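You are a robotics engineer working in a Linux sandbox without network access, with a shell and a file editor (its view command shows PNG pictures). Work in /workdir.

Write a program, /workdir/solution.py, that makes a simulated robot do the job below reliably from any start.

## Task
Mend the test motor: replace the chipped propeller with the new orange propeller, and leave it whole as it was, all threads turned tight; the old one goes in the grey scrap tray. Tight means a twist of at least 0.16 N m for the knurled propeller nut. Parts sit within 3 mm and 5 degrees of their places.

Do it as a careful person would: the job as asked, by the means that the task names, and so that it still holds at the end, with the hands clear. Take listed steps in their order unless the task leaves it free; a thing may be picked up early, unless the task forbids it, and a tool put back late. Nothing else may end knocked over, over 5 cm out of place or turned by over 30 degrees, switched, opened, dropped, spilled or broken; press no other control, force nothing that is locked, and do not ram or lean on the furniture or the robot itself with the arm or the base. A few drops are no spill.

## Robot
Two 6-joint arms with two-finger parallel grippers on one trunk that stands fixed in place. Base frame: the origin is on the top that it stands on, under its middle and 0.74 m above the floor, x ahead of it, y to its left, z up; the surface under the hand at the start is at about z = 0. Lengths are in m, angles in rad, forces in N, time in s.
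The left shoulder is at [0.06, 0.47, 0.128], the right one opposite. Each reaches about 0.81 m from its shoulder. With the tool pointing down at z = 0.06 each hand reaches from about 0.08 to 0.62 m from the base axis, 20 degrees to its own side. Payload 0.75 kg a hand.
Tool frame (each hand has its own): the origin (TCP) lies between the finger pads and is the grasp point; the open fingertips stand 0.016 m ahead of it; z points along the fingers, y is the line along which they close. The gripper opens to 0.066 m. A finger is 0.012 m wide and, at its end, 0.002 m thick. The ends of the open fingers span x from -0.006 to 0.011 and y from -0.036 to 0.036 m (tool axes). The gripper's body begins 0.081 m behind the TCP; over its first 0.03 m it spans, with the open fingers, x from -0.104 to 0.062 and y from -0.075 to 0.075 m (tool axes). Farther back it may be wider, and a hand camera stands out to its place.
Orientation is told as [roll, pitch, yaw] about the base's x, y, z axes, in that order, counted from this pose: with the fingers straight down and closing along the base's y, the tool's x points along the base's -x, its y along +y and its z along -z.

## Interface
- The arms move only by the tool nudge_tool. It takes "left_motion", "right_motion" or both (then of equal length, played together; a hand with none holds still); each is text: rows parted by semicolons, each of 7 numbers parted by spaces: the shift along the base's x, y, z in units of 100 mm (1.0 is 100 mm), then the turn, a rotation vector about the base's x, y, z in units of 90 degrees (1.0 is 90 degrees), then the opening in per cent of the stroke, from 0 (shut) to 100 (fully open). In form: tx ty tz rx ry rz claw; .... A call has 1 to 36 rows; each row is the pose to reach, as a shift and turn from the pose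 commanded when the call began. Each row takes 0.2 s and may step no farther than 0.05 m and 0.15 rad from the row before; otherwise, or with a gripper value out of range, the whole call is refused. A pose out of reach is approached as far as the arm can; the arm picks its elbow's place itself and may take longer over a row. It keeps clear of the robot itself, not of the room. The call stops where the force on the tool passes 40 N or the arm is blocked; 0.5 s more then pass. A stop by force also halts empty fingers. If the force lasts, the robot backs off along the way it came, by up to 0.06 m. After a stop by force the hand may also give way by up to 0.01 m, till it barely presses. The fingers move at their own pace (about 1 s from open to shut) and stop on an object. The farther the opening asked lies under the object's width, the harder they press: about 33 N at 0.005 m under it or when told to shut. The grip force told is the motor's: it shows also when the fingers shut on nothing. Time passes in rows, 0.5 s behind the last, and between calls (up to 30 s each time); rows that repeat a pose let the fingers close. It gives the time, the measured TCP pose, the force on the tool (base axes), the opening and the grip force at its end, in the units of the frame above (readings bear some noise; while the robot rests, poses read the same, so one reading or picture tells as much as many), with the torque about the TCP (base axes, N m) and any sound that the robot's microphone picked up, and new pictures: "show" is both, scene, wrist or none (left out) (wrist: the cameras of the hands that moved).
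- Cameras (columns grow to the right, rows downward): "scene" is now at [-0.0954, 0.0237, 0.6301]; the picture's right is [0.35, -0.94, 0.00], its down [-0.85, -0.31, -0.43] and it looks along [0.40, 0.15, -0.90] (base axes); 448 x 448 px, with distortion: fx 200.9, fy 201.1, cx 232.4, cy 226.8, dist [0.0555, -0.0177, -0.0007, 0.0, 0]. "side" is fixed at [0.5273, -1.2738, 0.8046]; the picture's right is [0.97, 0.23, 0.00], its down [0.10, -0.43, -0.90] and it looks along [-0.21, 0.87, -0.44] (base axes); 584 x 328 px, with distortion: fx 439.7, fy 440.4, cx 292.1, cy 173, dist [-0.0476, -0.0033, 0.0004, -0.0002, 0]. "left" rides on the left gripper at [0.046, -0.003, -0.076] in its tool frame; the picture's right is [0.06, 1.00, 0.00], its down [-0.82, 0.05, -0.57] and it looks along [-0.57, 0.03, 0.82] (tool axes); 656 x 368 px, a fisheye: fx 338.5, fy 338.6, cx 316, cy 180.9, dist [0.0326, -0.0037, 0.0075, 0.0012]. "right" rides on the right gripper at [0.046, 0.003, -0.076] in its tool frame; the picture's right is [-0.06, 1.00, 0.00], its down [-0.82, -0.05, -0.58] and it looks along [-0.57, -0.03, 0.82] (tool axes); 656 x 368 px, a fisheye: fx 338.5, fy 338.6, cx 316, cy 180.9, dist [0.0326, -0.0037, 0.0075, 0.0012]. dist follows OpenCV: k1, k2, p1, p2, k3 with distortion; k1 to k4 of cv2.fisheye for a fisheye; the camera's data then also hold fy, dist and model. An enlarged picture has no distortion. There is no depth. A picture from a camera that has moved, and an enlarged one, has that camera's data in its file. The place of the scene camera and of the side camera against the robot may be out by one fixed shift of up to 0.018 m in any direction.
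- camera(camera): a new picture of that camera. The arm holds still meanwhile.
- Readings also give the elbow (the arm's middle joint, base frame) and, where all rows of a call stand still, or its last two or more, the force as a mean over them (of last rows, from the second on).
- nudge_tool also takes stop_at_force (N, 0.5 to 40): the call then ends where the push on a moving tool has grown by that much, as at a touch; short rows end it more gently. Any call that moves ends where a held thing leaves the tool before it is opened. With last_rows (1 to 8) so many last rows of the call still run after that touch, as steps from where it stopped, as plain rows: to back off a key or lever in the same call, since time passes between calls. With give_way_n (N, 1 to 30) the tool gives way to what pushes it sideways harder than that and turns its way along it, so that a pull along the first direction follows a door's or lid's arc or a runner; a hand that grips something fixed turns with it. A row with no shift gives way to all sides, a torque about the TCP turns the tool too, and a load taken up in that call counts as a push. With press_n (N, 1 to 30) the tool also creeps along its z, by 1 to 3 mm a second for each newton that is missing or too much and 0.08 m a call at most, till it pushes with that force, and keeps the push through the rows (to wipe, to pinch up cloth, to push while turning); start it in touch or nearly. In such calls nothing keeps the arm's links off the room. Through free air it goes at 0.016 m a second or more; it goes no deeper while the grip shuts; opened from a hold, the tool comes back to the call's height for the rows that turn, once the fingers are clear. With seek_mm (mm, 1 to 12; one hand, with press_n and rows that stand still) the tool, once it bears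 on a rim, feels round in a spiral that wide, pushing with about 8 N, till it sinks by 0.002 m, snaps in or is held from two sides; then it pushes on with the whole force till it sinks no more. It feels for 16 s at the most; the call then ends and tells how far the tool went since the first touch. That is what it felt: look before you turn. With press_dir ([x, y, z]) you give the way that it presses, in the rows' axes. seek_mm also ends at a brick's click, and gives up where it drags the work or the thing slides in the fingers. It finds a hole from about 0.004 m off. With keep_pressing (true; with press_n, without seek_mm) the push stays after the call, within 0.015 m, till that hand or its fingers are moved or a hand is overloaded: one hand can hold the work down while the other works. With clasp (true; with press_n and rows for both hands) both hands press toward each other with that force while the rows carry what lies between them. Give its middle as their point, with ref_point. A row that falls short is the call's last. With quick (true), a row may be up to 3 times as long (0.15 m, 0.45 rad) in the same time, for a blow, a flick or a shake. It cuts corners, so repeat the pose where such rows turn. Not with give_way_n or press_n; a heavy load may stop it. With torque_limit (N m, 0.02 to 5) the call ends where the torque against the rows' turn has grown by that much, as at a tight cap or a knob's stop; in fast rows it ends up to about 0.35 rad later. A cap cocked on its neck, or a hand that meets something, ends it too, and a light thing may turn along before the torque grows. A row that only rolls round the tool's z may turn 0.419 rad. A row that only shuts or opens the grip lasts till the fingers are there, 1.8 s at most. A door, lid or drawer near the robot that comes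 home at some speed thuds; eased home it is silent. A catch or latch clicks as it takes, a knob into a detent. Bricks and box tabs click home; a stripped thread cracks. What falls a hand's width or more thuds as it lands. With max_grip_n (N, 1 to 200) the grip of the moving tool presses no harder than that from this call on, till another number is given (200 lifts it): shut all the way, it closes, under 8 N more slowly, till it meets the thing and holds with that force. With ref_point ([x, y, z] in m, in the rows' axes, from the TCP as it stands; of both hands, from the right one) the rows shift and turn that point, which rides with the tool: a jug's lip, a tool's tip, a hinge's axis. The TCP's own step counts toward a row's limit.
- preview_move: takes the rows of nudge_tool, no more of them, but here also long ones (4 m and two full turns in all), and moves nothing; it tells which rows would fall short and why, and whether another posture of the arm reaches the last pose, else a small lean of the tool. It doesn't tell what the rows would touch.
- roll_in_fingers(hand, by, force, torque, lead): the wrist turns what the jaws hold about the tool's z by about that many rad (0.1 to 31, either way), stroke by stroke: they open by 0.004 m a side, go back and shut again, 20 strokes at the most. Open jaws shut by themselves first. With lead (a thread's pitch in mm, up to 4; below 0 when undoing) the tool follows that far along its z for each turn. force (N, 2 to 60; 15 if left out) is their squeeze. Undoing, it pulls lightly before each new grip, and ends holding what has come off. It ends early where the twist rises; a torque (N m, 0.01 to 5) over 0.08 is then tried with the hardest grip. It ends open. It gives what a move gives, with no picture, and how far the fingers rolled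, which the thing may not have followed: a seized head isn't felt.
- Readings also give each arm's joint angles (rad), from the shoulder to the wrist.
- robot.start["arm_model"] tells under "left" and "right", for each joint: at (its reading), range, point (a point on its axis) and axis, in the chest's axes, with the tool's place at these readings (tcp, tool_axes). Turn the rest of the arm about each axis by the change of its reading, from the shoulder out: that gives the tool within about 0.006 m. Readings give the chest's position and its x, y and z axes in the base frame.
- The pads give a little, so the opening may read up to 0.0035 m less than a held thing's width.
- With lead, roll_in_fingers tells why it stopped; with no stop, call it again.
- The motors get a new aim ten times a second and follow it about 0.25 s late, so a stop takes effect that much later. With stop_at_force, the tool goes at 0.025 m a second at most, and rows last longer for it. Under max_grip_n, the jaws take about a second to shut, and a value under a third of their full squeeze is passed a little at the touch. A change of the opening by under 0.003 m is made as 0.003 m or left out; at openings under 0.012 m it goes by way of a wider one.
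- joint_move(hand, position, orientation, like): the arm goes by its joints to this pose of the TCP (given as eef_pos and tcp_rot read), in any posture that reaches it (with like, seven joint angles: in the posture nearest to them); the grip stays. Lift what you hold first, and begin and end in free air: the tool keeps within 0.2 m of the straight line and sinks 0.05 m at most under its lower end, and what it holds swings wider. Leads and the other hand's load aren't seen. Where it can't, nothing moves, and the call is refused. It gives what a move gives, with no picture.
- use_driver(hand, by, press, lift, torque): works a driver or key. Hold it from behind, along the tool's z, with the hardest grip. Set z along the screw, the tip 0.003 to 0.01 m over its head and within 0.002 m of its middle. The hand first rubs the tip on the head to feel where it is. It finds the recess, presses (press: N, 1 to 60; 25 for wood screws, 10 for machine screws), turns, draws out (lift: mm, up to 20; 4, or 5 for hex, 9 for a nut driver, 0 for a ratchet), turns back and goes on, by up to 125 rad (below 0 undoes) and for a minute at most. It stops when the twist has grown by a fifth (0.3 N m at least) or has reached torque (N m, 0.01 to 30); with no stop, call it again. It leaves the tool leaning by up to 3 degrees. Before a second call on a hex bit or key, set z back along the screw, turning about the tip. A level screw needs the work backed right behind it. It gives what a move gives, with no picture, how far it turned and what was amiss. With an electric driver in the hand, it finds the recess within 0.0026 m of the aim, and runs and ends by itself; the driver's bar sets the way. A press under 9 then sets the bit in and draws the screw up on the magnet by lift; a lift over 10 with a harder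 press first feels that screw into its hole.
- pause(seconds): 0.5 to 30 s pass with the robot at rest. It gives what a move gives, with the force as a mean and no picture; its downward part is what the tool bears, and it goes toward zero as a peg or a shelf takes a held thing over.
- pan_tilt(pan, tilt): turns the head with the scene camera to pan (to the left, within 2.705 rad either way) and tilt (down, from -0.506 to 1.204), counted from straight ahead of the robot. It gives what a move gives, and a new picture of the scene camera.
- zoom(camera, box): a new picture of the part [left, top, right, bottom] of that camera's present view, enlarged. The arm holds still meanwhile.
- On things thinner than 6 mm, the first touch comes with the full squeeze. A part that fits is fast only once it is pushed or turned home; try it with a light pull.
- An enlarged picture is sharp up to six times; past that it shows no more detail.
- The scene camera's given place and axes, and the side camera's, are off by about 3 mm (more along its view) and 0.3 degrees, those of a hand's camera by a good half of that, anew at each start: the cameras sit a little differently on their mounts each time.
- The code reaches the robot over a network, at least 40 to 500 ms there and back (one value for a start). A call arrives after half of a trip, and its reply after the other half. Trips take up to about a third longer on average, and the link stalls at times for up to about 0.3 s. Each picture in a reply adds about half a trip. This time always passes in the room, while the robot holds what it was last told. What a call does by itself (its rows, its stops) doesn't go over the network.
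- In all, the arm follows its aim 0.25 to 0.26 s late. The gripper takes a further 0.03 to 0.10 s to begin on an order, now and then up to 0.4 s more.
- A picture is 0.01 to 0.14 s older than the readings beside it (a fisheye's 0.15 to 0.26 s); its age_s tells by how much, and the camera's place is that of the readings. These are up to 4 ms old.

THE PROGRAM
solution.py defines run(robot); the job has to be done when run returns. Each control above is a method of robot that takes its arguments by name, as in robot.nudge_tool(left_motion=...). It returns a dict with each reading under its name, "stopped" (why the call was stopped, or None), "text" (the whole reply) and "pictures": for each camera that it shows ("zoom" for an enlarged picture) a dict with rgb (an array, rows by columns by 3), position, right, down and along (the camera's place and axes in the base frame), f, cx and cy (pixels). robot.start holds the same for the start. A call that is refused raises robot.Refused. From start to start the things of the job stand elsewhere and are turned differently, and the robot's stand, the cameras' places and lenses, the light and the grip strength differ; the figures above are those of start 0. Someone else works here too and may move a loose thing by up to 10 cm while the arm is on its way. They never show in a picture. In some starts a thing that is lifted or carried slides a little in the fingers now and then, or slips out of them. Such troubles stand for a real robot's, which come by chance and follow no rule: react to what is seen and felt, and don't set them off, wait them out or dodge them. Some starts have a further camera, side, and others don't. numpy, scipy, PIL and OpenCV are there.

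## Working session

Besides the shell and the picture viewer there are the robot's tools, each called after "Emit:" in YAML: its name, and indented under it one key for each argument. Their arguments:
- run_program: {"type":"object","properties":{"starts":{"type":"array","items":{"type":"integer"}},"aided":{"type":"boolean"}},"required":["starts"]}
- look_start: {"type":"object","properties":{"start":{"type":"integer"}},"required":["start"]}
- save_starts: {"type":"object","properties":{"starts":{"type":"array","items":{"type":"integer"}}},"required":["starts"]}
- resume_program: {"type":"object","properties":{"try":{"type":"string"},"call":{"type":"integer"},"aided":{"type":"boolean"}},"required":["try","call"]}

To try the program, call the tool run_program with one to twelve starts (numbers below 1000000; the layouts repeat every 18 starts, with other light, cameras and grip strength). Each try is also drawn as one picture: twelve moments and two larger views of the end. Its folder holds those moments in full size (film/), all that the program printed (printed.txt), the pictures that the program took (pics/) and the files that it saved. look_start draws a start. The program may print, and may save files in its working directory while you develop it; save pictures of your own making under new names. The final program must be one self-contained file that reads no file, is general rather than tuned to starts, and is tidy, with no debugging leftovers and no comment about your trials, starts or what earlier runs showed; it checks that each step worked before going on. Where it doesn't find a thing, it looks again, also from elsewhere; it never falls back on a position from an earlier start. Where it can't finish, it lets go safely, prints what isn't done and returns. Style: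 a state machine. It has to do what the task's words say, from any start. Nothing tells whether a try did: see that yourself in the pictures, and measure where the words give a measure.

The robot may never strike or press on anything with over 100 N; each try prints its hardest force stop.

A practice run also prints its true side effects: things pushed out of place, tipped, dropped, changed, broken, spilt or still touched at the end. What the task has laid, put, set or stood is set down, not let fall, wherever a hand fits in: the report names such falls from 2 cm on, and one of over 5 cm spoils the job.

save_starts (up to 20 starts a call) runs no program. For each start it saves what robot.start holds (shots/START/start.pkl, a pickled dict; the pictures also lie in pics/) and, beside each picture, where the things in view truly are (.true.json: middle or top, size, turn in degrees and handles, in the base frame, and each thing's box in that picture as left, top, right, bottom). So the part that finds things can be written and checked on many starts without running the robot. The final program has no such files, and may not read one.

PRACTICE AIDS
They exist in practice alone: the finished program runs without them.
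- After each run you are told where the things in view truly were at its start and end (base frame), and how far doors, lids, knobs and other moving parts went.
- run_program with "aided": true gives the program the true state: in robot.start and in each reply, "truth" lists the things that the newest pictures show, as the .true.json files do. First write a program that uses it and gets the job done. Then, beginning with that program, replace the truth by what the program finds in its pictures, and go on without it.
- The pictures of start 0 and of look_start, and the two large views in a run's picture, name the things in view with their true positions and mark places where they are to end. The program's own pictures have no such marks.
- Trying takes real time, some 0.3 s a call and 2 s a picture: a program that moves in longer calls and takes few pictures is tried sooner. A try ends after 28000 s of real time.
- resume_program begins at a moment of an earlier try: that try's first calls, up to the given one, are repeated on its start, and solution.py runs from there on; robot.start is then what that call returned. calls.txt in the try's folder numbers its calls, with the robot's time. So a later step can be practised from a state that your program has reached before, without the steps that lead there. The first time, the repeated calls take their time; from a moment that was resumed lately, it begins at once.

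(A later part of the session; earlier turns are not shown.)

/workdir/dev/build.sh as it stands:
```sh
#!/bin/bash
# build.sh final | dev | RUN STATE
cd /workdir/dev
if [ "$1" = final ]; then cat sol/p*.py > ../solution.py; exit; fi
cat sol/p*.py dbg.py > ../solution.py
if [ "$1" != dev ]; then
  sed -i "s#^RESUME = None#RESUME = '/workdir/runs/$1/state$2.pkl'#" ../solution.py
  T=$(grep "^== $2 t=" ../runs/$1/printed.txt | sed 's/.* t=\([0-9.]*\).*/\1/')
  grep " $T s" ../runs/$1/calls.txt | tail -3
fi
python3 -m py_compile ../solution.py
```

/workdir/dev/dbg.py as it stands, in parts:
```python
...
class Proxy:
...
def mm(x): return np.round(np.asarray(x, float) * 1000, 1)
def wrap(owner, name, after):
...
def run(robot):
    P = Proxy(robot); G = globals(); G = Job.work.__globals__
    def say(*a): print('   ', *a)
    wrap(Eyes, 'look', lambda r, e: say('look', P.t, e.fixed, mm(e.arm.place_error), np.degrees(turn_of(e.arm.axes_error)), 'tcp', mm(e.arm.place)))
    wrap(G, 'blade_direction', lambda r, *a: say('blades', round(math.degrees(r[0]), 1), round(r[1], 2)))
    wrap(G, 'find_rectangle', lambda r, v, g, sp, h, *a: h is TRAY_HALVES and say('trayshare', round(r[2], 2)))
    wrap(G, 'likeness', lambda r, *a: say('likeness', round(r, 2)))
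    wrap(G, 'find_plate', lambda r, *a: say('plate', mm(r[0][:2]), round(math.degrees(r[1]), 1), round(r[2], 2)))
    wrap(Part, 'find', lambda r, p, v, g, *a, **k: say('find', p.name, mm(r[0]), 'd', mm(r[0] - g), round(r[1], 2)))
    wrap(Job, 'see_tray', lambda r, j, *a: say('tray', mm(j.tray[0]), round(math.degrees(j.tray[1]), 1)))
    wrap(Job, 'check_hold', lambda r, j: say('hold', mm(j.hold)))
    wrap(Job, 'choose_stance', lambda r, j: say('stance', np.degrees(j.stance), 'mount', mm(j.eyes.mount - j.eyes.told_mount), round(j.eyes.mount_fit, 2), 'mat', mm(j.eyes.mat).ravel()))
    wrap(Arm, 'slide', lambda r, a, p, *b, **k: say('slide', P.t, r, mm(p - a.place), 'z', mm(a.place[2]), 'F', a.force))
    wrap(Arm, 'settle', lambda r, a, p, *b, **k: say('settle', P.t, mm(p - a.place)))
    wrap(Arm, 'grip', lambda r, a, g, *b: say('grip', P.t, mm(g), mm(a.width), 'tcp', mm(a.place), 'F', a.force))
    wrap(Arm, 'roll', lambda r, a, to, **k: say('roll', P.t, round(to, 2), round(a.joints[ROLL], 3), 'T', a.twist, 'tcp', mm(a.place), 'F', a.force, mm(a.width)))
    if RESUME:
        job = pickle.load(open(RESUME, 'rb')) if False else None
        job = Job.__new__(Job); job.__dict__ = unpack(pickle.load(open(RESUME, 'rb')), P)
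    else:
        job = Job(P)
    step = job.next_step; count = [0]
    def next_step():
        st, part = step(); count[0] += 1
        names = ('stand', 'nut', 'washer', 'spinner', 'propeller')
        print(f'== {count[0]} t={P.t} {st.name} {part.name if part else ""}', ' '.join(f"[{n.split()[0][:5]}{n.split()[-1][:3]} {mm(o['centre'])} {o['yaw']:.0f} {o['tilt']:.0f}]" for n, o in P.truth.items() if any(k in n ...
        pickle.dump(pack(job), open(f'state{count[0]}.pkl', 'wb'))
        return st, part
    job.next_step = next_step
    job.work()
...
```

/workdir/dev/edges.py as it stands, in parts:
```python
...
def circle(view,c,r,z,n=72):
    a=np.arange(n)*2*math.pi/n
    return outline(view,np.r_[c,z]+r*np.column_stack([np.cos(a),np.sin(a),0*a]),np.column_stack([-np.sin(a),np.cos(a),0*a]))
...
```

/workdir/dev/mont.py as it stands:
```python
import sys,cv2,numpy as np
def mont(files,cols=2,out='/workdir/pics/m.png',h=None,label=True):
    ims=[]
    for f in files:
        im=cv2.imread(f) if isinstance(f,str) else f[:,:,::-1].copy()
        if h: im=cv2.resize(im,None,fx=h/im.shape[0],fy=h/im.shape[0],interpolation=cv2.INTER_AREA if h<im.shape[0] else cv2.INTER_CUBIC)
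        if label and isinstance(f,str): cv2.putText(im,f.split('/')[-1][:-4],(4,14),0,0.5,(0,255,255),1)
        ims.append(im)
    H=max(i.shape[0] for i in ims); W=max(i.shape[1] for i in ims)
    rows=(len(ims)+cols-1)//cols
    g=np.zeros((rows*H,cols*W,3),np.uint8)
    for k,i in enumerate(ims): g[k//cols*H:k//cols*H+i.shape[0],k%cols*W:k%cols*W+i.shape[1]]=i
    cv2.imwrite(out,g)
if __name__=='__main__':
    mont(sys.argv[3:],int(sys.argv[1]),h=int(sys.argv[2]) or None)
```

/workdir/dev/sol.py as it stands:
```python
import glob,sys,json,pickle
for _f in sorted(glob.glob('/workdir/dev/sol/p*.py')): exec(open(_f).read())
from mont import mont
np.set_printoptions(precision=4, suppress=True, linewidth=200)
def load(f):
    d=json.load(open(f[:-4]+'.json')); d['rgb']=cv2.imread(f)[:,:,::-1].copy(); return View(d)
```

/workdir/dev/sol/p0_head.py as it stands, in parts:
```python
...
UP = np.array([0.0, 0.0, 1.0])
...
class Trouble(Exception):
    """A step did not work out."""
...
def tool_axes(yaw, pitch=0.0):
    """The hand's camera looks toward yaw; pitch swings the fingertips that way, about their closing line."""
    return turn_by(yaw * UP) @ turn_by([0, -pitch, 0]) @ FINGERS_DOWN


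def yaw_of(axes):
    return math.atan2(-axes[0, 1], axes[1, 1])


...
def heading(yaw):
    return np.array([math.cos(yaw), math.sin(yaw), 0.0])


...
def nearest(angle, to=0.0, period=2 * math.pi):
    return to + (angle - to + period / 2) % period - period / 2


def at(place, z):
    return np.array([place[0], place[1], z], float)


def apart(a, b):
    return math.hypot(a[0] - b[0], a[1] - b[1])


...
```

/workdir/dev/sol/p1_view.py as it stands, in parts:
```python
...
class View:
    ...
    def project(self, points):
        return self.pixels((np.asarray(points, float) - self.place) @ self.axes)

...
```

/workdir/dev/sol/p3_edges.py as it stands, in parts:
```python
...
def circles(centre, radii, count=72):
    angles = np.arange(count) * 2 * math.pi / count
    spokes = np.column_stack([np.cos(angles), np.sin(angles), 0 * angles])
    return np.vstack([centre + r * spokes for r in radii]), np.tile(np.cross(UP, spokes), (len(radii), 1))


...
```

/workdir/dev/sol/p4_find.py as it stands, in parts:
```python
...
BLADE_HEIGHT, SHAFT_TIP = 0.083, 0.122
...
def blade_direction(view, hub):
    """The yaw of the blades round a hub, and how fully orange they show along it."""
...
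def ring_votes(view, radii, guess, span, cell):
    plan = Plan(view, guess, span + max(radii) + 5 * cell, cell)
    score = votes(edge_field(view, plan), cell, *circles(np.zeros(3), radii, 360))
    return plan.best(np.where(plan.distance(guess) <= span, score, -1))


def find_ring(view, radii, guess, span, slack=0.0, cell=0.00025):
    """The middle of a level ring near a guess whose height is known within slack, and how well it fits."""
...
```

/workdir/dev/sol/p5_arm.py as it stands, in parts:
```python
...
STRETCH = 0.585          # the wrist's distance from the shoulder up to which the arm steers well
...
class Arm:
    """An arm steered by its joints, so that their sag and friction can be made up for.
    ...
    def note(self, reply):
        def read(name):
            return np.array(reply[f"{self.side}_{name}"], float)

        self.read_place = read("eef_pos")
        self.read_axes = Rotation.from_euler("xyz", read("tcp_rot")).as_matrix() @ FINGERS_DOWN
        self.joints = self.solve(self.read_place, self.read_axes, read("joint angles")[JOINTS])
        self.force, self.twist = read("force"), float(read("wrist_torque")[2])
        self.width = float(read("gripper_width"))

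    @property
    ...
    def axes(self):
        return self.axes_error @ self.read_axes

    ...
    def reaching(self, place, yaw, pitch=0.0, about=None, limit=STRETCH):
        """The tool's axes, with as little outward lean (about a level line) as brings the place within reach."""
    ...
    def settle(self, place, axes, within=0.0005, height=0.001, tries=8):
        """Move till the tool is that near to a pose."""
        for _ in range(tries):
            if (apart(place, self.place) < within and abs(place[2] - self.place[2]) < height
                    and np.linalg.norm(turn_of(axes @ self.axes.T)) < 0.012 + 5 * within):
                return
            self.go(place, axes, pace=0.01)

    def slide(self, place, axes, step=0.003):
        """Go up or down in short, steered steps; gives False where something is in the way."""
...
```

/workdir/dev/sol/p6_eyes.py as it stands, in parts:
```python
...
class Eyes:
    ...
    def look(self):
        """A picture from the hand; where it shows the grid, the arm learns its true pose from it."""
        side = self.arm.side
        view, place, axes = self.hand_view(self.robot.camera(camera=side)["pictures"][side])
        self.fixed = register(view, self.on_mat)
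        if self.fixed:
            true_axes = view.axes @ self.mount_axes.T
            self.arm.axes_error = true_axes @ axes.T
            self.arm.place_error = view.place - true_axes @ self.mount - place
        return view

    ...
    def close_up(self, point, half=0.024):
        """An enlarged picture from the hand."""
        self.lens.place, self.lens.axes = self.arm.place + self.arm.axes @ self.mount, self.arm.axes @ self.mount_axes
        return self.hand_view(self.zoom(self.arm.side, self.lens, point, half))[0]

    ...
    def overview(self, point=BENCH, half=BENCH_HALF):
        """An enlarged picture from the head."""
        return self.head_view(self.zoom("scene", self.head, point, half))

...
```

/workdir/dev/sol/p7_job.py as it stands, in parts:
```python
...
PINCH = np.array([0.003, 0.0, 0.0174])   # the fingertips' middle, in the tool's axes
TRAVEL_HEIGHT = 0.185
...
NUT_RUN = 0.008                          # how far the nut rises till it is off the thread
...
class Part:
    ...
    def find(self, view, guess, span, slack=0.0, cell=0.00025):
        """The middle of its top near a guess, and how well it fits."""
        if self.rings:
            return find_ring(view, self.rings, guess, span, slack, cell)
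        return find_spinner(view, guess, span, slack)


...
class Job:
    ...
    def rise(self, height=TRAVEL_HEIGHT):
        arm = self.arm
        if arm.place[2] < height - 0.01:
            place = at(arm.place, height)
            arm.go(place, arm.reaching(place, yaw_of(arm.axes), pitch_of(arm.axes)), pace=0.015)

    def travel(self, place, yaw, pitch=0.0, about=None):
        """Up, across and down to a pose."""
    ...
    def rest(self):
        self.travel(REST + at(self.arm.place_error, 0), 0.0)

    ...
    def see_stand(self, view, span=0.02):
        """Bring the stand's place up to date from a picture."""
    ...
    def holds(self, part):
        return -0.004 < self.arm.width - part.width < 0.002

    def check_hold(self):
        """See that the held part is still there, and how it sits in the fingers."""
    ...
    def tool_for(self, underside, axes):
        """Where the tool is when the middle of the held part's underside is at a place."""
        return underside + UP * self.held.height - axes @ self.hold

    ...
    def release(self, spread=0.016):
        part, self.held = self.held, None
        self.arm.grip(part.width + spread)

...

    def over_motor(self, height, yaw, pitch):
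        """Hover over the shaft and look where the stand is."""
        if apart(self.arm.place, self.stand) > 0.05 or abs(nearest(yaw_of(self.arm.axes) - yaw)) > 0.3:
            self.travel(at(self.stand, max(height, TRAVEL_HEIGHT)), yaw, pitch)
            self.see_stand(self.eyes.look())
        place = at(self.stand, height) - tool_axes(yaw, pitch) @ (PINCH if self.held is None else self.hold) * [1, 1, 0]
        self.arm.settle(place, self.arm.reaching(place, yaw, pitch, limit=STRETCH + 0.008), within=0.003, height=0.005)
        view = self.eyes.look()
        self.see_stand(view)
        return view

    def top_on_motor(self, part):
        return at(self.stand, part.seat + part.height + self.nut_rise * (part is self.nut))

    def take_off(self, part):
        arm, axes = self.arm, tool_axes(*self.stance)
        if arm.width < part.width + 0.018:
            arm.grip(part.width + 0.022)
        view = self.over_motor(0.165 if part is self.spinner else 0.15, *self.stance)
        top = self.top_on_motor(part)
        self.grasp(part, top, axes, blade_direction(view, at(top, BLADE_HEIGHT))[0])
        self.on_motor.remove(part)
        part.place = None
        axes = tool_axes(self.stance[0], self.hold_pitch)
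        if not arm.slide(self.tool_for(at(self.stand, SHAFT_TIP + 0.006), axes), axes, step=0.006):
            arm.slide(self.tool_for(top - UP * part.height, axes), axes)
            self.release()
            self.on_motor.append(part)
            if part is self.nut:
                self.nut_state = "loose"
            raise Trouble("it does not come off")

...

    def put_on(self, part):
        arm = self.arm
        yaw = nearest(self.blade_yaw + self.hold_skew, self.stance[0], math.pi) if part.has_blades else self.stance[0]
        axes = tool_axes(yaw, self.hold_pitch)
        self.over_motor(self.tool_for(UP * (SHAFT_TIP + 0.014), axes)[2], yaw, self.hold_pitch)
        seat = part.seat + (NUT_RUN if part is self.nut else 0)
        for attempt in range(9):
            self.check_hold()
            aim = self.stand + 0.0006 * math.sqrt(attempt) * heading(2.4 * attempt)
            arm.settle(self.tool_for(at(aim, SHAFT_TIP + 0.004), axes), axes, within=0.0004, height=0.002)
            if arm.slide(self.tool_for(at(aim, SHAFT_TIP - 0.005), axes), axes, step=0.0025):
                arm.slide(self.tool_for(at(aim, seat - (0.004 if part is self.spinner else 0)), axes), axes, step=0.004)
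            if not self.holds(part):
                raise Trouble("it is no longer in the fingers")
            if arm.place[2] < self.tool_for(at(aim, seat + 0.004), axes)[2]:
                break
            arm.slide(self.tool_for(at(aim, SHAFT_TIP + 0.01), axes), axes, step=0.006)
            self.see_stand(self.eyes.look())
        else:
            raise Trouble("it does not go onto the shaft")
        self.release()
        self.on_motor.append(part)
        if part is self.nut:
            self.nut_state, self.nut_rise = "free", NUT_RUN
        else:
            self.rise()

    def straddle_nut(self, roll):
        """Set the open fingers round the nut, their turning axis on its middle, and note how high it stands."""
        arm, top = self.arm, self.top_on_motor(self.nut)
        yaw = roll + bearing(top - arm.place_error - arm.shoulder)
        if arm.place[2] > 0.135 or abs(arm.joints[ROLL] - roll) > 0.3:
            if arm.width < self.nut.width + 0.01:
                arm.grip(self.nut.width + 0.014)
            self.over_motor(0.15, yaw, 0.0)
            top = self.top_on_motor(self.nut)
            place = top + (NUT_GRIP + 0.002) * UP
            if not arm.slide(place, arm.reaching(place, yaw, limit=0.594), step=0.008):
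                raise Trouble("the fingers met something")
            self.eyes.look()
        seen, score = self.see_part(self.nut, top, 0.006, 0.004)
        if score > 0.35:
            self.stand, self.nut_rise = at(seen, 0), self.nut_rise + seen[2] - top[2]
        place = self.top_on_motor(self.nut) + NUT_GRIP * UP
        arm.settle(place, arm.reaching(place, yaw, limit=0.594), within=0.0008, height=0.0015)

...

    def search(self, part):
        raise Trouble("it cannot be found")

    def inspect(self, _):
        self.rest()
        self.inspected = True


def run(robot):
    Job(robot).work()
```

```bash
cd /workdir/runs/; python3 /workdir/dev/mont.py 3 300 035_start1/pics/{282,284}_left.png 035_start0/pics/{267,269,385,387,438,440}_left.png 035_start1/pics/365_left.png;  sed -n '/^== 14 /,/^== 24 /p' 035_start0/printed.txt | grep "^==\|plate\|hold\|find\|:" | cut -c1-100
```

```text
== 14 t=358.4 PUT_ON new propeller [motorsta [324.  84.  61.] -130 0] [orangpro [324.  84. 170.] 49 
    plate [335.2  71.8] 50.5 0.32
    find new propeller [340.2  80.1 148.6] d [-1.6 -0.5  0.1] 0.98
    hold [4.3 0.9 7.5]
    plate [325.9  60.5] 50.5 0.3
    plate [325.9  60.5] 50.5 0.29
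PUT_ON (new propeller): the stand does not show where it was
== 15 t=372.4 PUT_ON new propeller [motorsta [324.  84.  61.] -130 0] [orangpro [319.  75. 175.] 49 
    plate [325.8  60.3] 50.6 0.29
    plate [326.5  61.2] 50.5 0.27
PUT_ON (new propeller): the stand does not show where it was
== 16 t=376.6 PUT_ON new propeller [motorsta [324.  84.  61.] -130 0] [orangpro [319.  75. 172.] 49 
    plate [325.8  60.3] 50.6 0.31
    find new propeller [333.5  68.7 152.7] d [-3.1 -2.4  5.2] 0.95
    hold [8.1 1.7 2.3]
    plate [338.4  75.8] 50.6 0.39
    find new propeller [326.2  58.6 139.3] d [ 0.1 -1.6 -3.4] 0.94
    hold [9.2 0.6 5.8]
    plate [350.   89.8] 50.5 0.35
    find new propeller [337.9  77.2 142.9] d [ 0.5  0.5 -0.5] 0.95
    hold [8.4 0.6 6.2]
== 17 t=444.1 PICK_UP washer [motorsta [325.  84.  61.] -130 0] [orangpro [344. 119.  35.] 23 50] [w
    find washer [329.9 268.4   8. ] d [-0.3  0.1 -0. ] 0.98
    find washer [330.  268.3   8. ] d [ 0.1 -0.  -0. ] 0.97
== 18 t=471.5 PUT_ON washer [motorsta [325.  84.  61.] -130 0] [orangpro [344. 119.  35.] 23 50] [wh
    plate [341.7  79.5] 50.6 0.4
    plate [335.6  72.3] 50.5 0.32
    find washer [340.3  80.8 144.5] d [-1.7  0.1 -0. ] 0.71
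    hold [ 4.2  1.3 11.8]
== 19 t=509.2 PICK_UP nut [motorsta [325.  84.  61.] -130 0] [orangpro [344. 119.  35.] 23 49] [whit
    find nut [397.5 230.9  14. ] d [1.3 0.8 0. ] 0.94
    find nut [396.7 230.6  14. ] d [-0.8 -0.3  0. ] 0.95
== 20 t=539.3 PUT_ON nut [motorsta [325.  84.  61.] -130 0] [orangpro [344. 119.  35.] 23 49] [white
    plate [330.5  66.1] 50.6 0.33
    plate [319.9  53.2] 50.6 0.29
    plate [319.9  53.3] 50.5 0.27
PUT_ON (nut): the stand does not show where it was
== 21 t=552.9 PUT_ON nut [motorsta [325.  84.  61.] -130 0] [orangpro [344. 119.  35.] 23 49] [white
    plate [321.3  54.8] 50.6 0.3
    plate [321.2  54.7] 50.6 0.33
PUT_ON (nut): the stand does not show where it was
== 22 t=556.5 PUT_ON nut [motorsta [325.  84.  61.] -130 0] [orangpro [344. 119.  35.] 23 49] [white
    plate [319.3  52.4] 50.6 0.29
    plate [319.3  52.4] 50.6 0.29
PUT_ON (nut): the stand does not show where it was
== 23 t=560.4 PUT_ON nut [motorsta [325.  84.  61.] -130 0] [orangpro [344. 119.  35.] 23 49] [white
    plate [320.4  53.7] 50.6 0.31
    find nut [327.8  63.6 154.3] d [-3.4 -3.   4.8] 0.77
    hold [7.  0.7 1. ]
== 24 t=572.6 SCREW_ON nut [motorsta [325.  84.  61.] -130 0] [orangpro [344. 119.  35.] 23 49] [whi
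```

View /workdir/pics/m.png

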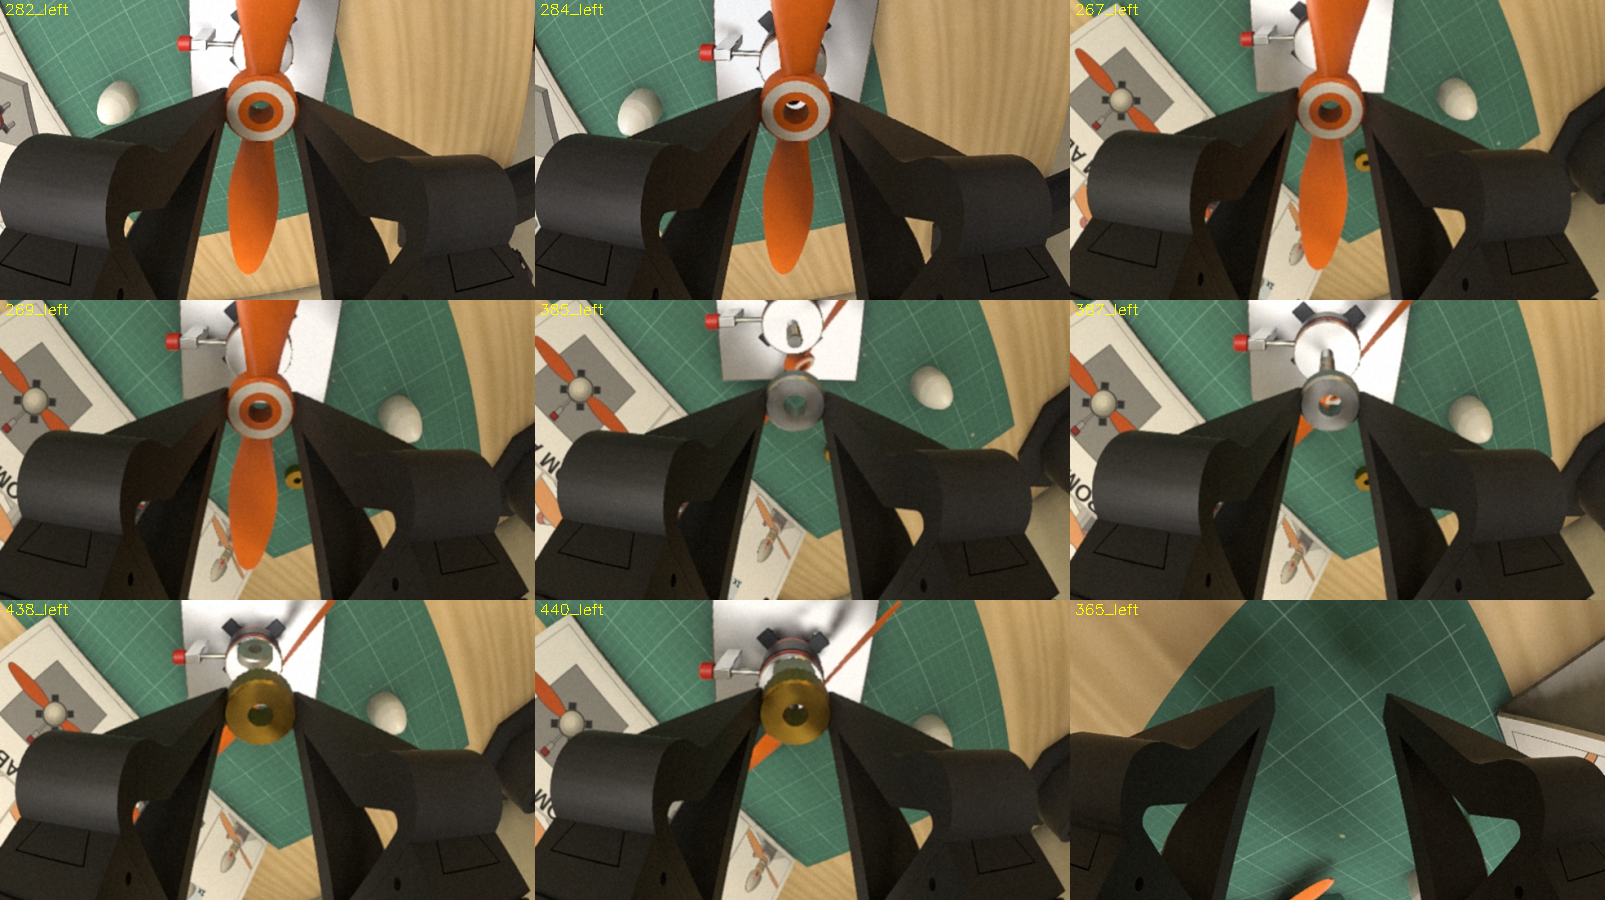

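```bash
cd /workdir/dev; cat > t_ring.py <<'E'
exec(open('sol.py').read())
ims=[]
for f,rad in (('035_start1/pics/285',(0.0074,0.0111)),('035_start1/pics/318',(0.0074,0.0111)),('035_start0/pics/276',(0.0074,0.0111)),('035_start0/pics/294',(0.0074,0.0111)),('035_start0/pics/388',(0.0043,0.0105)),('035_start0/pics/452',(0.0043,0.012)),('035_start0/pics/161',(0.0043,0.012)),('035_start0/pics/198',(0.0043,0.0105))):
    v=load(f'../runs/{f}_zoom.png'); out=[]
    for dist in np.arange(0.084,0.112,0.002):
        g=v.place+v.axes[:,2]*dist
        m,s=ring_votes(v,rad,g,0.008,0.00025); out.append((round(s,2),dist,m))
    print(f,[o[0] for o in out]); s,d,m=max(out,key=lambda o:o[0])
    m2,s=find_ring(v,rad,m,0.003,0.004); print('   ',(m-v.place)*1000,(m2-v.place)*1000, np.linalg.norm(m2-v.place))
    im=v.rgb[:,:,::-1].copy()
    for p in v.project(circles(m2,rad)[0]): cv2.circle(im,tuple(np.round(p).astype(int)),1,(255,0,255),-1)
    cv2.imwrite(f'/tmp/r{len(ims)}.png',im); ims.append(f'/tmp/r{len(ims)}.png')
import os; os.system('python3 mont.py 4 368 '+' '.join(ims))
E
python3 t_ring.py
```

```text
035_start1/pics/285 [0.23, 0.21, 0.2, 0.18, 0.17, 0.18, 0.18, 0.19, 0.18, 0.17, 0.18, 0.18, 0.17, 0.16]
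    [ 12.1619  38.3493 -68.9398] [ 11.5703  35.0359 -66.5931] 0.07613161870038575
035_start1/pics/318 [0.3, 0.31, 0.33, 0.33, 0.32, 0.32, 0.28, 0.29, 0.28, 0.3, 0.3, 0.28, 0.29, 0.28]
    [ 14.4935  53.18   -72.1717] [ 14.5653  56.9891 -76.7985] 0.09673634468418879
035_start0/pics/276 [0.21, 0.23, 0.25, 0.26, 0.28, 0.29, 0.28, 0.28, 0.28, 0.28, 0.28, 0.26, 0.24, 0.22]
    [ 45.3985  40.5061 -74.1497] [ 46.6317  41.181  -76.268 ] 0.09842359884031207
035_start0/pics/294 [0.25, 0.24, 0.24, 0.25, 0.24, 0.22, 0.21, 0.2, 0.21, 0.22, 0.25, 0.25, 0.23, 0.21]
    [ 41.6347  36.4474 -66.6176] [ 40.2971  35.7533 -64.7499] 0.08423004449801454
035_start0/pics/388 [0.27, 0.26, 0.26, 0.24, 0.25, 0.24, 0.24, 0.24, 0.25, 0.24, 0.24, 0.25, 0.25, 0.25]
    [ 36.114   41.2472 -66.5809] [ 33.673   37.6117 -62.1382] 0.08006037655390363
035_start0/pics/452 [0.24, 0.25, 0.25, 0.23, 0.22, 0.23, 0.24, 0.22, 0.23, 0.24, 0.24, 0.24, 0.25, 0.25]
    [ 39.6103  39.0962 -68.3856] [ 39.9351  39.0452 -68.4593] 0.08835167762408913
035_start0/pics/161 [0.19, 0.2, 0.2, 0.2, 0.22, 0.23, 0.25, 0.31, 0.32, 0.31, 0.32, 0.32, 0.3, 0.3]
    [-46.3435  10.0786 -84.4371] [-47.7125  10.9159 -87.5917] 0.10033911149713308
035_start0/pics/198 [0.19, 0.19, 0.2, 0.2, 0.22, 0.23, 0.24, 0.27, 0.3, 0.31, 0.33, 0.32, 0.29, 0.25]
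    [ 37.1075 -50.735  -85.093 ] [ 37.2774 -50.6166 -84.7763] 0.10553987890673107
```

View /workdir/pics/m.png

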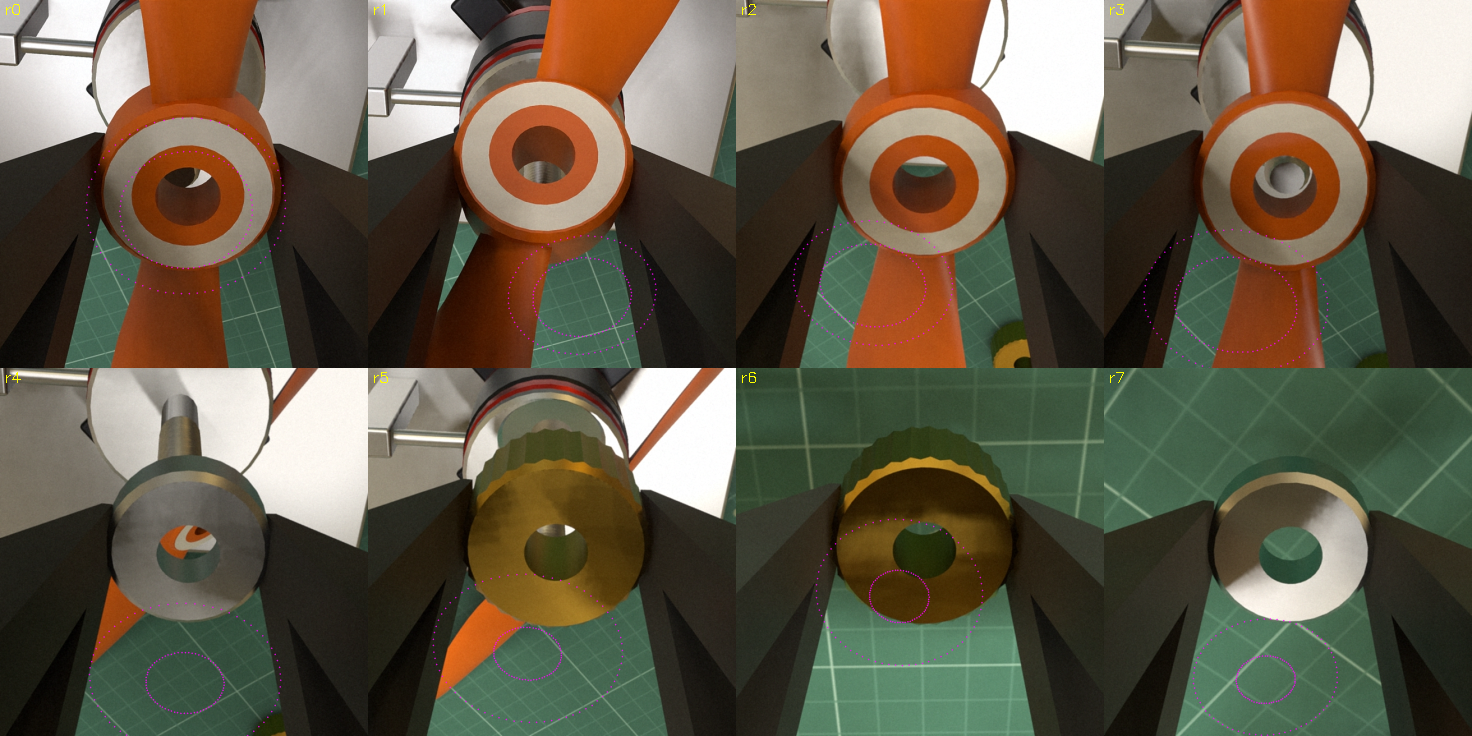

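```bash
cd /workdir/dev; python3 - <<'E'
p='sol/p5_arm.py'; s=open(p).read()
s=s.replace('''        self.width = float(read("gripper_width"))
''','''        self.width, self.still = float(read("gripper_width")), False

    def come_to_rest(self):
        """Pictures are older than their readings, so they are taken only once the arm has stood for a while."""
        if not self.still:
            self.note(self.robot.pause(seconds=0.5))
            self.still = True
''')
open(p,'w').write(s)
p='sol/p6_eyes.py'; s=open(p).read()
s=s.replace('''        side = self.arm.side
''','''        side = self.arm.side
        self.arm.come_to_rest()
''')
s=s.replace('''        """An enlarged picture from the hand."""
''','''        """An enlarged picture from the hand."""
        self.arm.come_to_rest()
''')
open(p,'w').write(s)
p='sol/p7_job.py'; s=open(p).read()
old=s[s.index("    def over_motor("):s.index("    def top_on_motor(")]
new='''    def beside_motor(self):
        """Look at the stand from where neither the fingers nor what they hold hide it."""
        yaw, pitch = self.stance
        self.travel(at(self.stand, TRAVEL_HEIGHT) + 0.025 * heading(yaw) + 0.04 * heading(yaw + math.pi / 2), yaw, pitch)
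        self.see_stand(self.eyes.look())
        self.eyes.close_up(at(self.stand, SHAFT_TIP), 0.02)

    def over_motor(self, height, yaw, pitch):
        """Hover over the shaft; gives the picture from there."""
        place = at(self.stand, height) - tool_axes(yaw, pitch) @ (PINCH if self.held is None else self.hold) * [1, 1, 0]
        if apart(self.arm.place, self.stand) > 0.02 or abs(nearest(yaw_of(self.arm.axes) - yaw)) > 0.3:
            self.travel(at(place, max(height, TRAVEL_HEIGHT)), yaw, pitch)
        self.arm.settle(place, self.arm.reaching(place, yaw, pitch, limit=STRETCH + 0.008), within=0.003, height=0.005)
        return self.eyes.look()

'''
s=s.replace(old,new)
s=s.replace('''        view = self.over_motor(0.165 if''','''        self.beside_motor()
        view = self.over_motor(0.165 if''')
s=s.replace('''            self.over_motor(0.15, yaw, 0.0)
''','''            if apart(arm.place, self.stand) > 0.02:
                self.beside_motor()
            self.over_motor(0.15, yaw, 0.0)
''')
old=s[s.index("    def put_on("):s.index("    def straddle_nut(")]
new='''    def put_on(self, part):
        arm = self.arm
        self.beside_motor()
        yaw = nearest(self.blade_yaw + self.hold_skew, self.stance[0], math.pi) if part.has_blades else self.stance[0]
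        axes = tool_axes(yaw, self.hold_pitch)
        self.over_motor(self.tool_for(UP * (SHAFT_TIP + 0.012), axes)[2], yaw, self.hold_pitch)
        seat = part.seat + (NUT_RUN if part is self.nut else 0)
        for attempt in range(5):
            self.check_hold()
            aim = self.stand + 0.0006 * math.sqrt(attempt) * heading(2.4 * attempt)
            arm.settle(self.tool_for(at(aim, SHAFT_TIP + 0.004), axes), axes, within=0.0004, height=0.002)
            if arm.slide(self.tool_for(at(aim, SHAFT_TIP - 0.005), axes), axes, step=0.0025):
                arm.slide(self.tool_for(at(aim, seat - (0.004 if part is self.spinner else 0)), axes), axes, step=0.004)
            if not self.holds(part):
                raise Trouble("it is no longer in the fingers")
            if arm.place[2] < self.tool_for(at(aim, seat + 0.004), axes)[2]:
                break
            arm.slide(self.tool_for(at(aim, SHAFT_TIP + 0.008), axes), axes, step=0.006)
            self.eyes.look()
        else:
            raise Trouble("it does not go onto the shaft")
        self.release()
        self.on_motor.append(part)
        if part is self.nut:
            self.nut_state, self.nut_rise = "free", NUT_RUN
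        else:
            self.rise()

'''
s=s.replace(old,new)
old=s[s.index("    def search("):s.index("    def inspect(")]
new='''    def search(self, part):
        self.rest()
        view = self.eyes.overview(at(part.place, 0), 0.16)
        top, score = part.find(view, at(part.place, part.height), 0.12, cell=0.0006)
        if score < 0.5:
            raise Trouble("it cannot be found")
        part.place, self.lost = at(top, 0), None
        if part.has_blades:
            part.yaw = blade_direction(view, at(top, part.height / 2))[0]

'''
s=s.replace(old,new)
open(p,'w').write(s)
s=open('dbg.py').read()
s=s.replace("""    wrap(G, 'find_plate',""","""    _rest = Arm.come_to_rest
    def come_to_rest(a):
        p, st = a.read_place, a.still; _rest(a)
        if not st and np.abs(a.read_place - p).max() > 0.0004: say('creep', mm(a.read_place - p))
    Arm.come_to_rest = come_to_rest
    wrap(G, 'find_plate',""")
open('dbg.py','w').write(s)
E
./build.sh dev
```

```text
(no output)
```

Emit:
run_program:
  starts: [0,1]
  aided: true

```text
start 0: the program ran to its end; ended at 467 s after 319 calls; force stops 0; side effects: none; picture: runs/036_start0/film.png
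truly, at the start (base frame, m): motor test stand middle [0.325, 0.084, 0.061], turned -130.0 degrees; orange propeller middle [0.293, 0.359, 0.006], turned -160.0 degrees; white spinner cone middle [0.325, 0.084, 0.115], turned -130.0 degrees; chipped propeller middle [0.331, 0.092, 0.083], turned -130.0 degrees; scrap top [0.219, -0.121, 0.004], turned -94.0 degrees; grey scrap tray middle [0.219, -0.121, 0.011], turned -94.0 degrees; yellow supply lead middle [0.266, -0.25, 0.003]; leaflet middle [0.573, 0.118, 0.133], turned -95.0 degrees; yellow plug middle [0.305, -0.29, 0.006], turned -90.0 degrees; white plug middle [0.325, -0.343, 0.006], turned -90.0 degrees
truly, at the end (base frame, m): motor test stand middle [0.324, 0.084, 0.061], turned -130.0 degrees; orange propeller middle [0.385, 0.31, 0.006], turned -119.0 degrees; thick washer middle [0.319, 0.275, 0.004], turned 45.0 degrees; knurled propeller nut middle [0.383, 0.236, 0.007], turned 101.0 degrees; white spinner cone middle [0.254, 0.229, 0.024], turned 166.0 degrees; chipped propeller middle [0.229, -0.126, 0.01], turned 176.0 degrees; scrap top [0.219, -0.121, 0.004], turned -94.0 degrees; white plug middle [0.325, -0.447, 0.006], turned -90.0 degrees; white lead middle [0.229, -0.395, 0.002]; red plug middle [0.328, -0.493, 0.006], turned -90.0 degrees; white plug middle [0.325, -0.343, 0.006], turned -90.0 degrees; yellow plug middle [0.305, -0.29, 0.006], turned -90.0 degrees; yellow supply lead middle [0.266, -0.25, 0.003]; purple hard-case pack middle [0.422, -0.625, 0.028], turned -90.0 degrees; grey scrap tray middle [0.219, -0.121, 0.011], turned -94.0 degrees
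=424.2 PUT_ON new propeller [motorsta [324.  84.  61.] -130 0] [orangpro [307. 126. 170.] 43 1] [whitecon [254. 229.  24.] 166 0] [chipppro [ 229. -126.   10.] 176 0] [knurlnut [383. 236.   7.] 101 0] [thickwas [319. 275.   4.] 45 0]
    look 427.5 True [15.7  0.   0. ] [-0.7  3.4  3.6] tcp [325.2 124.9 185.2]
    plate [356.9  66.6] 50.2 0.23
    plate [356.8  66.8] 50.2 0.23
PUT_ON (new propeller): the stand does not show where it was
== 15 t=427.5 PUT_ON new propeller [motorsta [324.  84.  61.] -130 0] [orangpro [306. 128. 170.] 43 0] [whitecon [254. 229.  24.] 166 0] [chipppro [ 229. -126.   10.] 176 0] [knurlnut [383. 236.   7.] 101 0] [thickwas [319. 275.   4.] 45 0]
    look 430.9 True [15.9  0.1 -0.1] [-0.7  3.4  3.7] tcp [325.6 124.7 185.6]
    plate [356.9  66.6] 50.3 0.27
    plate [356.8  66.8] 50.3 0.26
PUT_ON (new propeller): the stand does not show where it was
== 16 t=430.9 PUT_ON new propeller [motorsta [324.  84.  61.] -130 0] [orangpro [306. 127. 171.] 43 0] [whitecon [254. 229.  24.] 166 0] [chipppro [ 229. -126.   10.] 176 0] [knurlnut [383. 236.   7.] 101 0] [thickwas [319. 275.   4.] 45 0]
    creep [-0.2  0.2 -0.9]
    look 434.2 True [16.3  0.3 -0. ] [-0.7  3.5  3.7] tcp [328.3 125.1 184.8]
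    plate [357.3  66.5] 50.5 0.26
    plate [363.6  61.3] 50.4 0.24
PUT_ON (new propeller): the stand does not show where it was
== 17 t=434.2 PUT_ON new propeller [motorsta [324.  84.  61.] -130 0] [orangpro [309. 128. 170.] 43 1] [whitecon [254. 229.  24.] 166 0] [chipppro [ 229. -126.   10.] 176 0] [knurlnut [383. 236.   7.] 101 0] [thickwas [319. 275.   4.] 45 0]
    creep [-0.5 -0.1  0. ]
    look 437.6 True [15.8 -0.  -0.2] [-0.7  3.5  3.7] tcp [324.4 123.8 183.5]
    plate [356.5  67.1] 50.5 0.19
    plate [357.5  66.3] 50.5 0.23
PUT_ON (new propeller): the stand does not show where it was
    creep [ 0.   0.2 -1.1]
    look 448.4 True [15.8 -1.   1.3] [-2.5  2.7  4.9] tcp [401.9 303.6  97.6]
    creep [-0.1  0.2 -0.8]
    look 451.9 True [15.6 -0.1  1.2] [-2.1  2.5  5.5] tcp [403.  303.5  44.6]
    find new propeller [404.1 305.3  36.7] d [ 0.2 -0.8  0.5] 0.94
    hold [1.9 0.5 7.9]
    slide 456.1 True [ 0.2  0.  -0.5] z 26.4 F [-1.   0.1  3.3]
    slide 458.0 True [ 0.8  0.5 -0. ] z 20.4 F [-0.4 -0.6  4.4]
    grip 459.4 41.0 40.8 tcp [400.5 301.6  20.6] F [ 1.1 -0.3  0. ]
Not done: the new propeller is not on the motor; the washer is not on the motor; the nut is not on the motor; the spinner is not on the motor; the nut is not tight.

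start 1: the program ran to its end; ended at 620 s after 522 calls; force stops 0; side effects: none; picture: runs/036_start1/film.png
truly, at the start (base frame, m): motor test stand middle [0.273, 0.125, 0.061], turned -114.0 degrees; orange propeller middle [0.361, 0.307, 0.006], turned -30.0 degrees; white spinner cone middle [0.273, 0.125, 0.115], turned -114.0 degrees; chipped propeller middle [0.277, 0.134, 0.083], turned -114.0 degrees; scrap top [0.241, -0.099, 0.004], turned -62.0 degrees; red plug middle [0.378, -0.493, 0.006], turned -90.0 degrees; white plug middle [0.374, -0.447, 0.006], turned -90.0 degrees; white plug middle [0.374, -0.343, 0.006], turned -90.0 degrees; purple hard-case pack middle [0.472, -0.625, 0.028], turned -90.0 degrees; white lead middle [0.279, -0.395, 0.002]; yellow plug middle [0.355, -0.29, 0.006], turned -90.0 degrees; yellow supply lead middle [0.316, -0.251, 0.003]
truly, at the end (base frame, m): motor test stand middle [0.272, 0.125, 0.061], turned -114.0 degrees; orange propeller middle [0.272, 0.126, 0.083], turned 66.0 degrees; thick washer middle [0.272, 0.125, 0.093], turned -114.0 degrees; knurled propeller nut middle [0.272, 0.125, 0.104], turned -47.0 degrees; white spinner cone middle [0.272, 0.126, 0.116], turned -110.0 degrees; chipped propeller middle [0.252, -0.097, 0.01], turned -152.0 degrees; scrap top [0.241, -0.099, 0.004], turned -62.0 degrees; red plug middle [0.378, -0.493, 0.006], turned -90.0 degrees; white plug middle [0.374, -0.447, 0.006], turned -90.0 degrees; white plug middle [0.374, -0.343, 0.006], turned -90.0 degrees; white lead middle [0.279, -0.395, 0.002]; purple hard-case pack middle [0.472, -0.625, 0.028], turned -90.0 degrees; yellow plug middle [0.355, -0.29, 0.006], turned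 -90.0 degrees; yellow supply lead middle [0.316, -0.251, 0.003]
   roll 568.6 2.54 2.558 T 0.24 tcp [289.9 120.6 116.5] F [ 4.  -6.9  3.6] 24.2
    roll 569.4 2.49 2.517 T 0.28 tcp [289.9 120.6 116.5] F [ 4.1 -6.5  3.8] 24.2
    grip 570.5 36.0 36.4 tcp [289.9 120.8 116.4] F [ 3.3 -6.   1.2]
== 18 t=572.2 PICK_UP spinner [motorsta [272. 125.  61.] -114 0] [orangpro [272. 126.  83.] 66 0] [whitecon [435. 136.  24.] -73 0] [chipppro [252. -97.  10.] -152 0] [thickwas [272. 125.  93.] -114 0] [knurlnut [272. 125. 104.] -47 0]
    grip 573.6 61.0 61.4 tcp [290.  122.6 186.7] F [ 2.2 -3.8  0.3]
    creep [-0.1  0.1 -1.6]
    look 577.8 True [17.6 -8.  -0.5] [ 0.3 -1.7  3.1] tcp [456.  118.6 119.1]
    find spinner [451.4 131.7  48. ] d [ 0.3 -0.1 -0. ] 0.97
    look 580.5 True [17.8 -7.6 -0.6] [ 0.3 -1.7  3. ] tcp [450.3 135.4  79.1]
    look 580.5 True [17.8 -7.5 -0.7] [ 0.3 -1.7  3. ] tcp [450.3 135.5  79. ]
    find spinner [451.4 131.7  48. ] d [ 0.   0.1 -0. ] 0.97
    settle 580.5 [ 0.2 -0.9  0. ]
    slide 587.5 True [ 0.   0.1 -0. ] z 22.4 F [ 2.3 -1.6  2.9]
    settle 589.8 [ 0.   0.3 -0.4]
    grip 592.0 0.0 38.2 tcp [450.6 134.3  20.9] F [ 3.4 -1.3  0. ]
== 19 t=594.8 PUT_ON spinner [motorsta [272. 125.  61.] -114 0] [orangpro [272. 126.  83.] 66 0] [whitecon [435. 136. 187.] -72 0] [chipppro [252. -97.  10.] -152 0] [thickwas [272. 125.  93.] -114 0] [knurlnut [272. 125. 104.] -47 0]
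    creep [-0.9  0.4 -1.1]
    look 598.0 True [17.2 -9.1  0.2] [-0.3 -1.6  3.1] tcp [260.7 157.3 186.2]
    plate [288.7 120.5] 66.4 0.23
    settle 600.7 [ 1.   0.1 -0.2]
    creep [ 0.   0.1 -0.5]
    look 601.8 True [17.2 -9.8 -0.7] [-0.  -1.8  3.1] tcp [288.7 122.2 153.8]
    look 601.8 True [17.3 -9.4 -0.4] [-0.1 -1.7  3. ] tcp [288.8 122.6 154.1]
    find spinner [286.8 120.4 180.5] d [-0.7  0.8 -0.3] 0.9
    hold [  2.6   0.9 -26.4]
    settle 604.9 [0.  0.3 0.6]
    slide 607.2 True [0.  0.5 1.2] z 137.4 F [ 1.  -0.4  4. ]
    slide 613.5 False [-0.5  0.  -4.2] z 112.8 F [-0.1  2.5 14.5]
    grip 614.9 55.0 55.1 tcp [291.2 122.6 112.9] F [ 2.9 -3.1  0.3]
== 20 t=616.5 INSPECT  [motorsta [272. 125.  61.] -114 0] [orangpro [272. 126.  83.] 66 0] [whitecon [272. 126. 116.] -110 0] [chipppro [252. -97.  10.] -152 0] [thickwas [272. 125.  93.] -114 0] [knurlnut [272. 125. 104.] -47 0]
== 21 t=619.7 DONE  [motorsta [272. 125.  61.] -114 0] [orangpro [272. 126.  83.] 66 0] [whitecon [272. 126. 116.] -110 0] [chipppro [252. -97.  10.] -152 0] [thickwas [272. 125.  93.] -114 0] [knurlnut [272. 125. 104.] -47 0]
The motor is mended.
```

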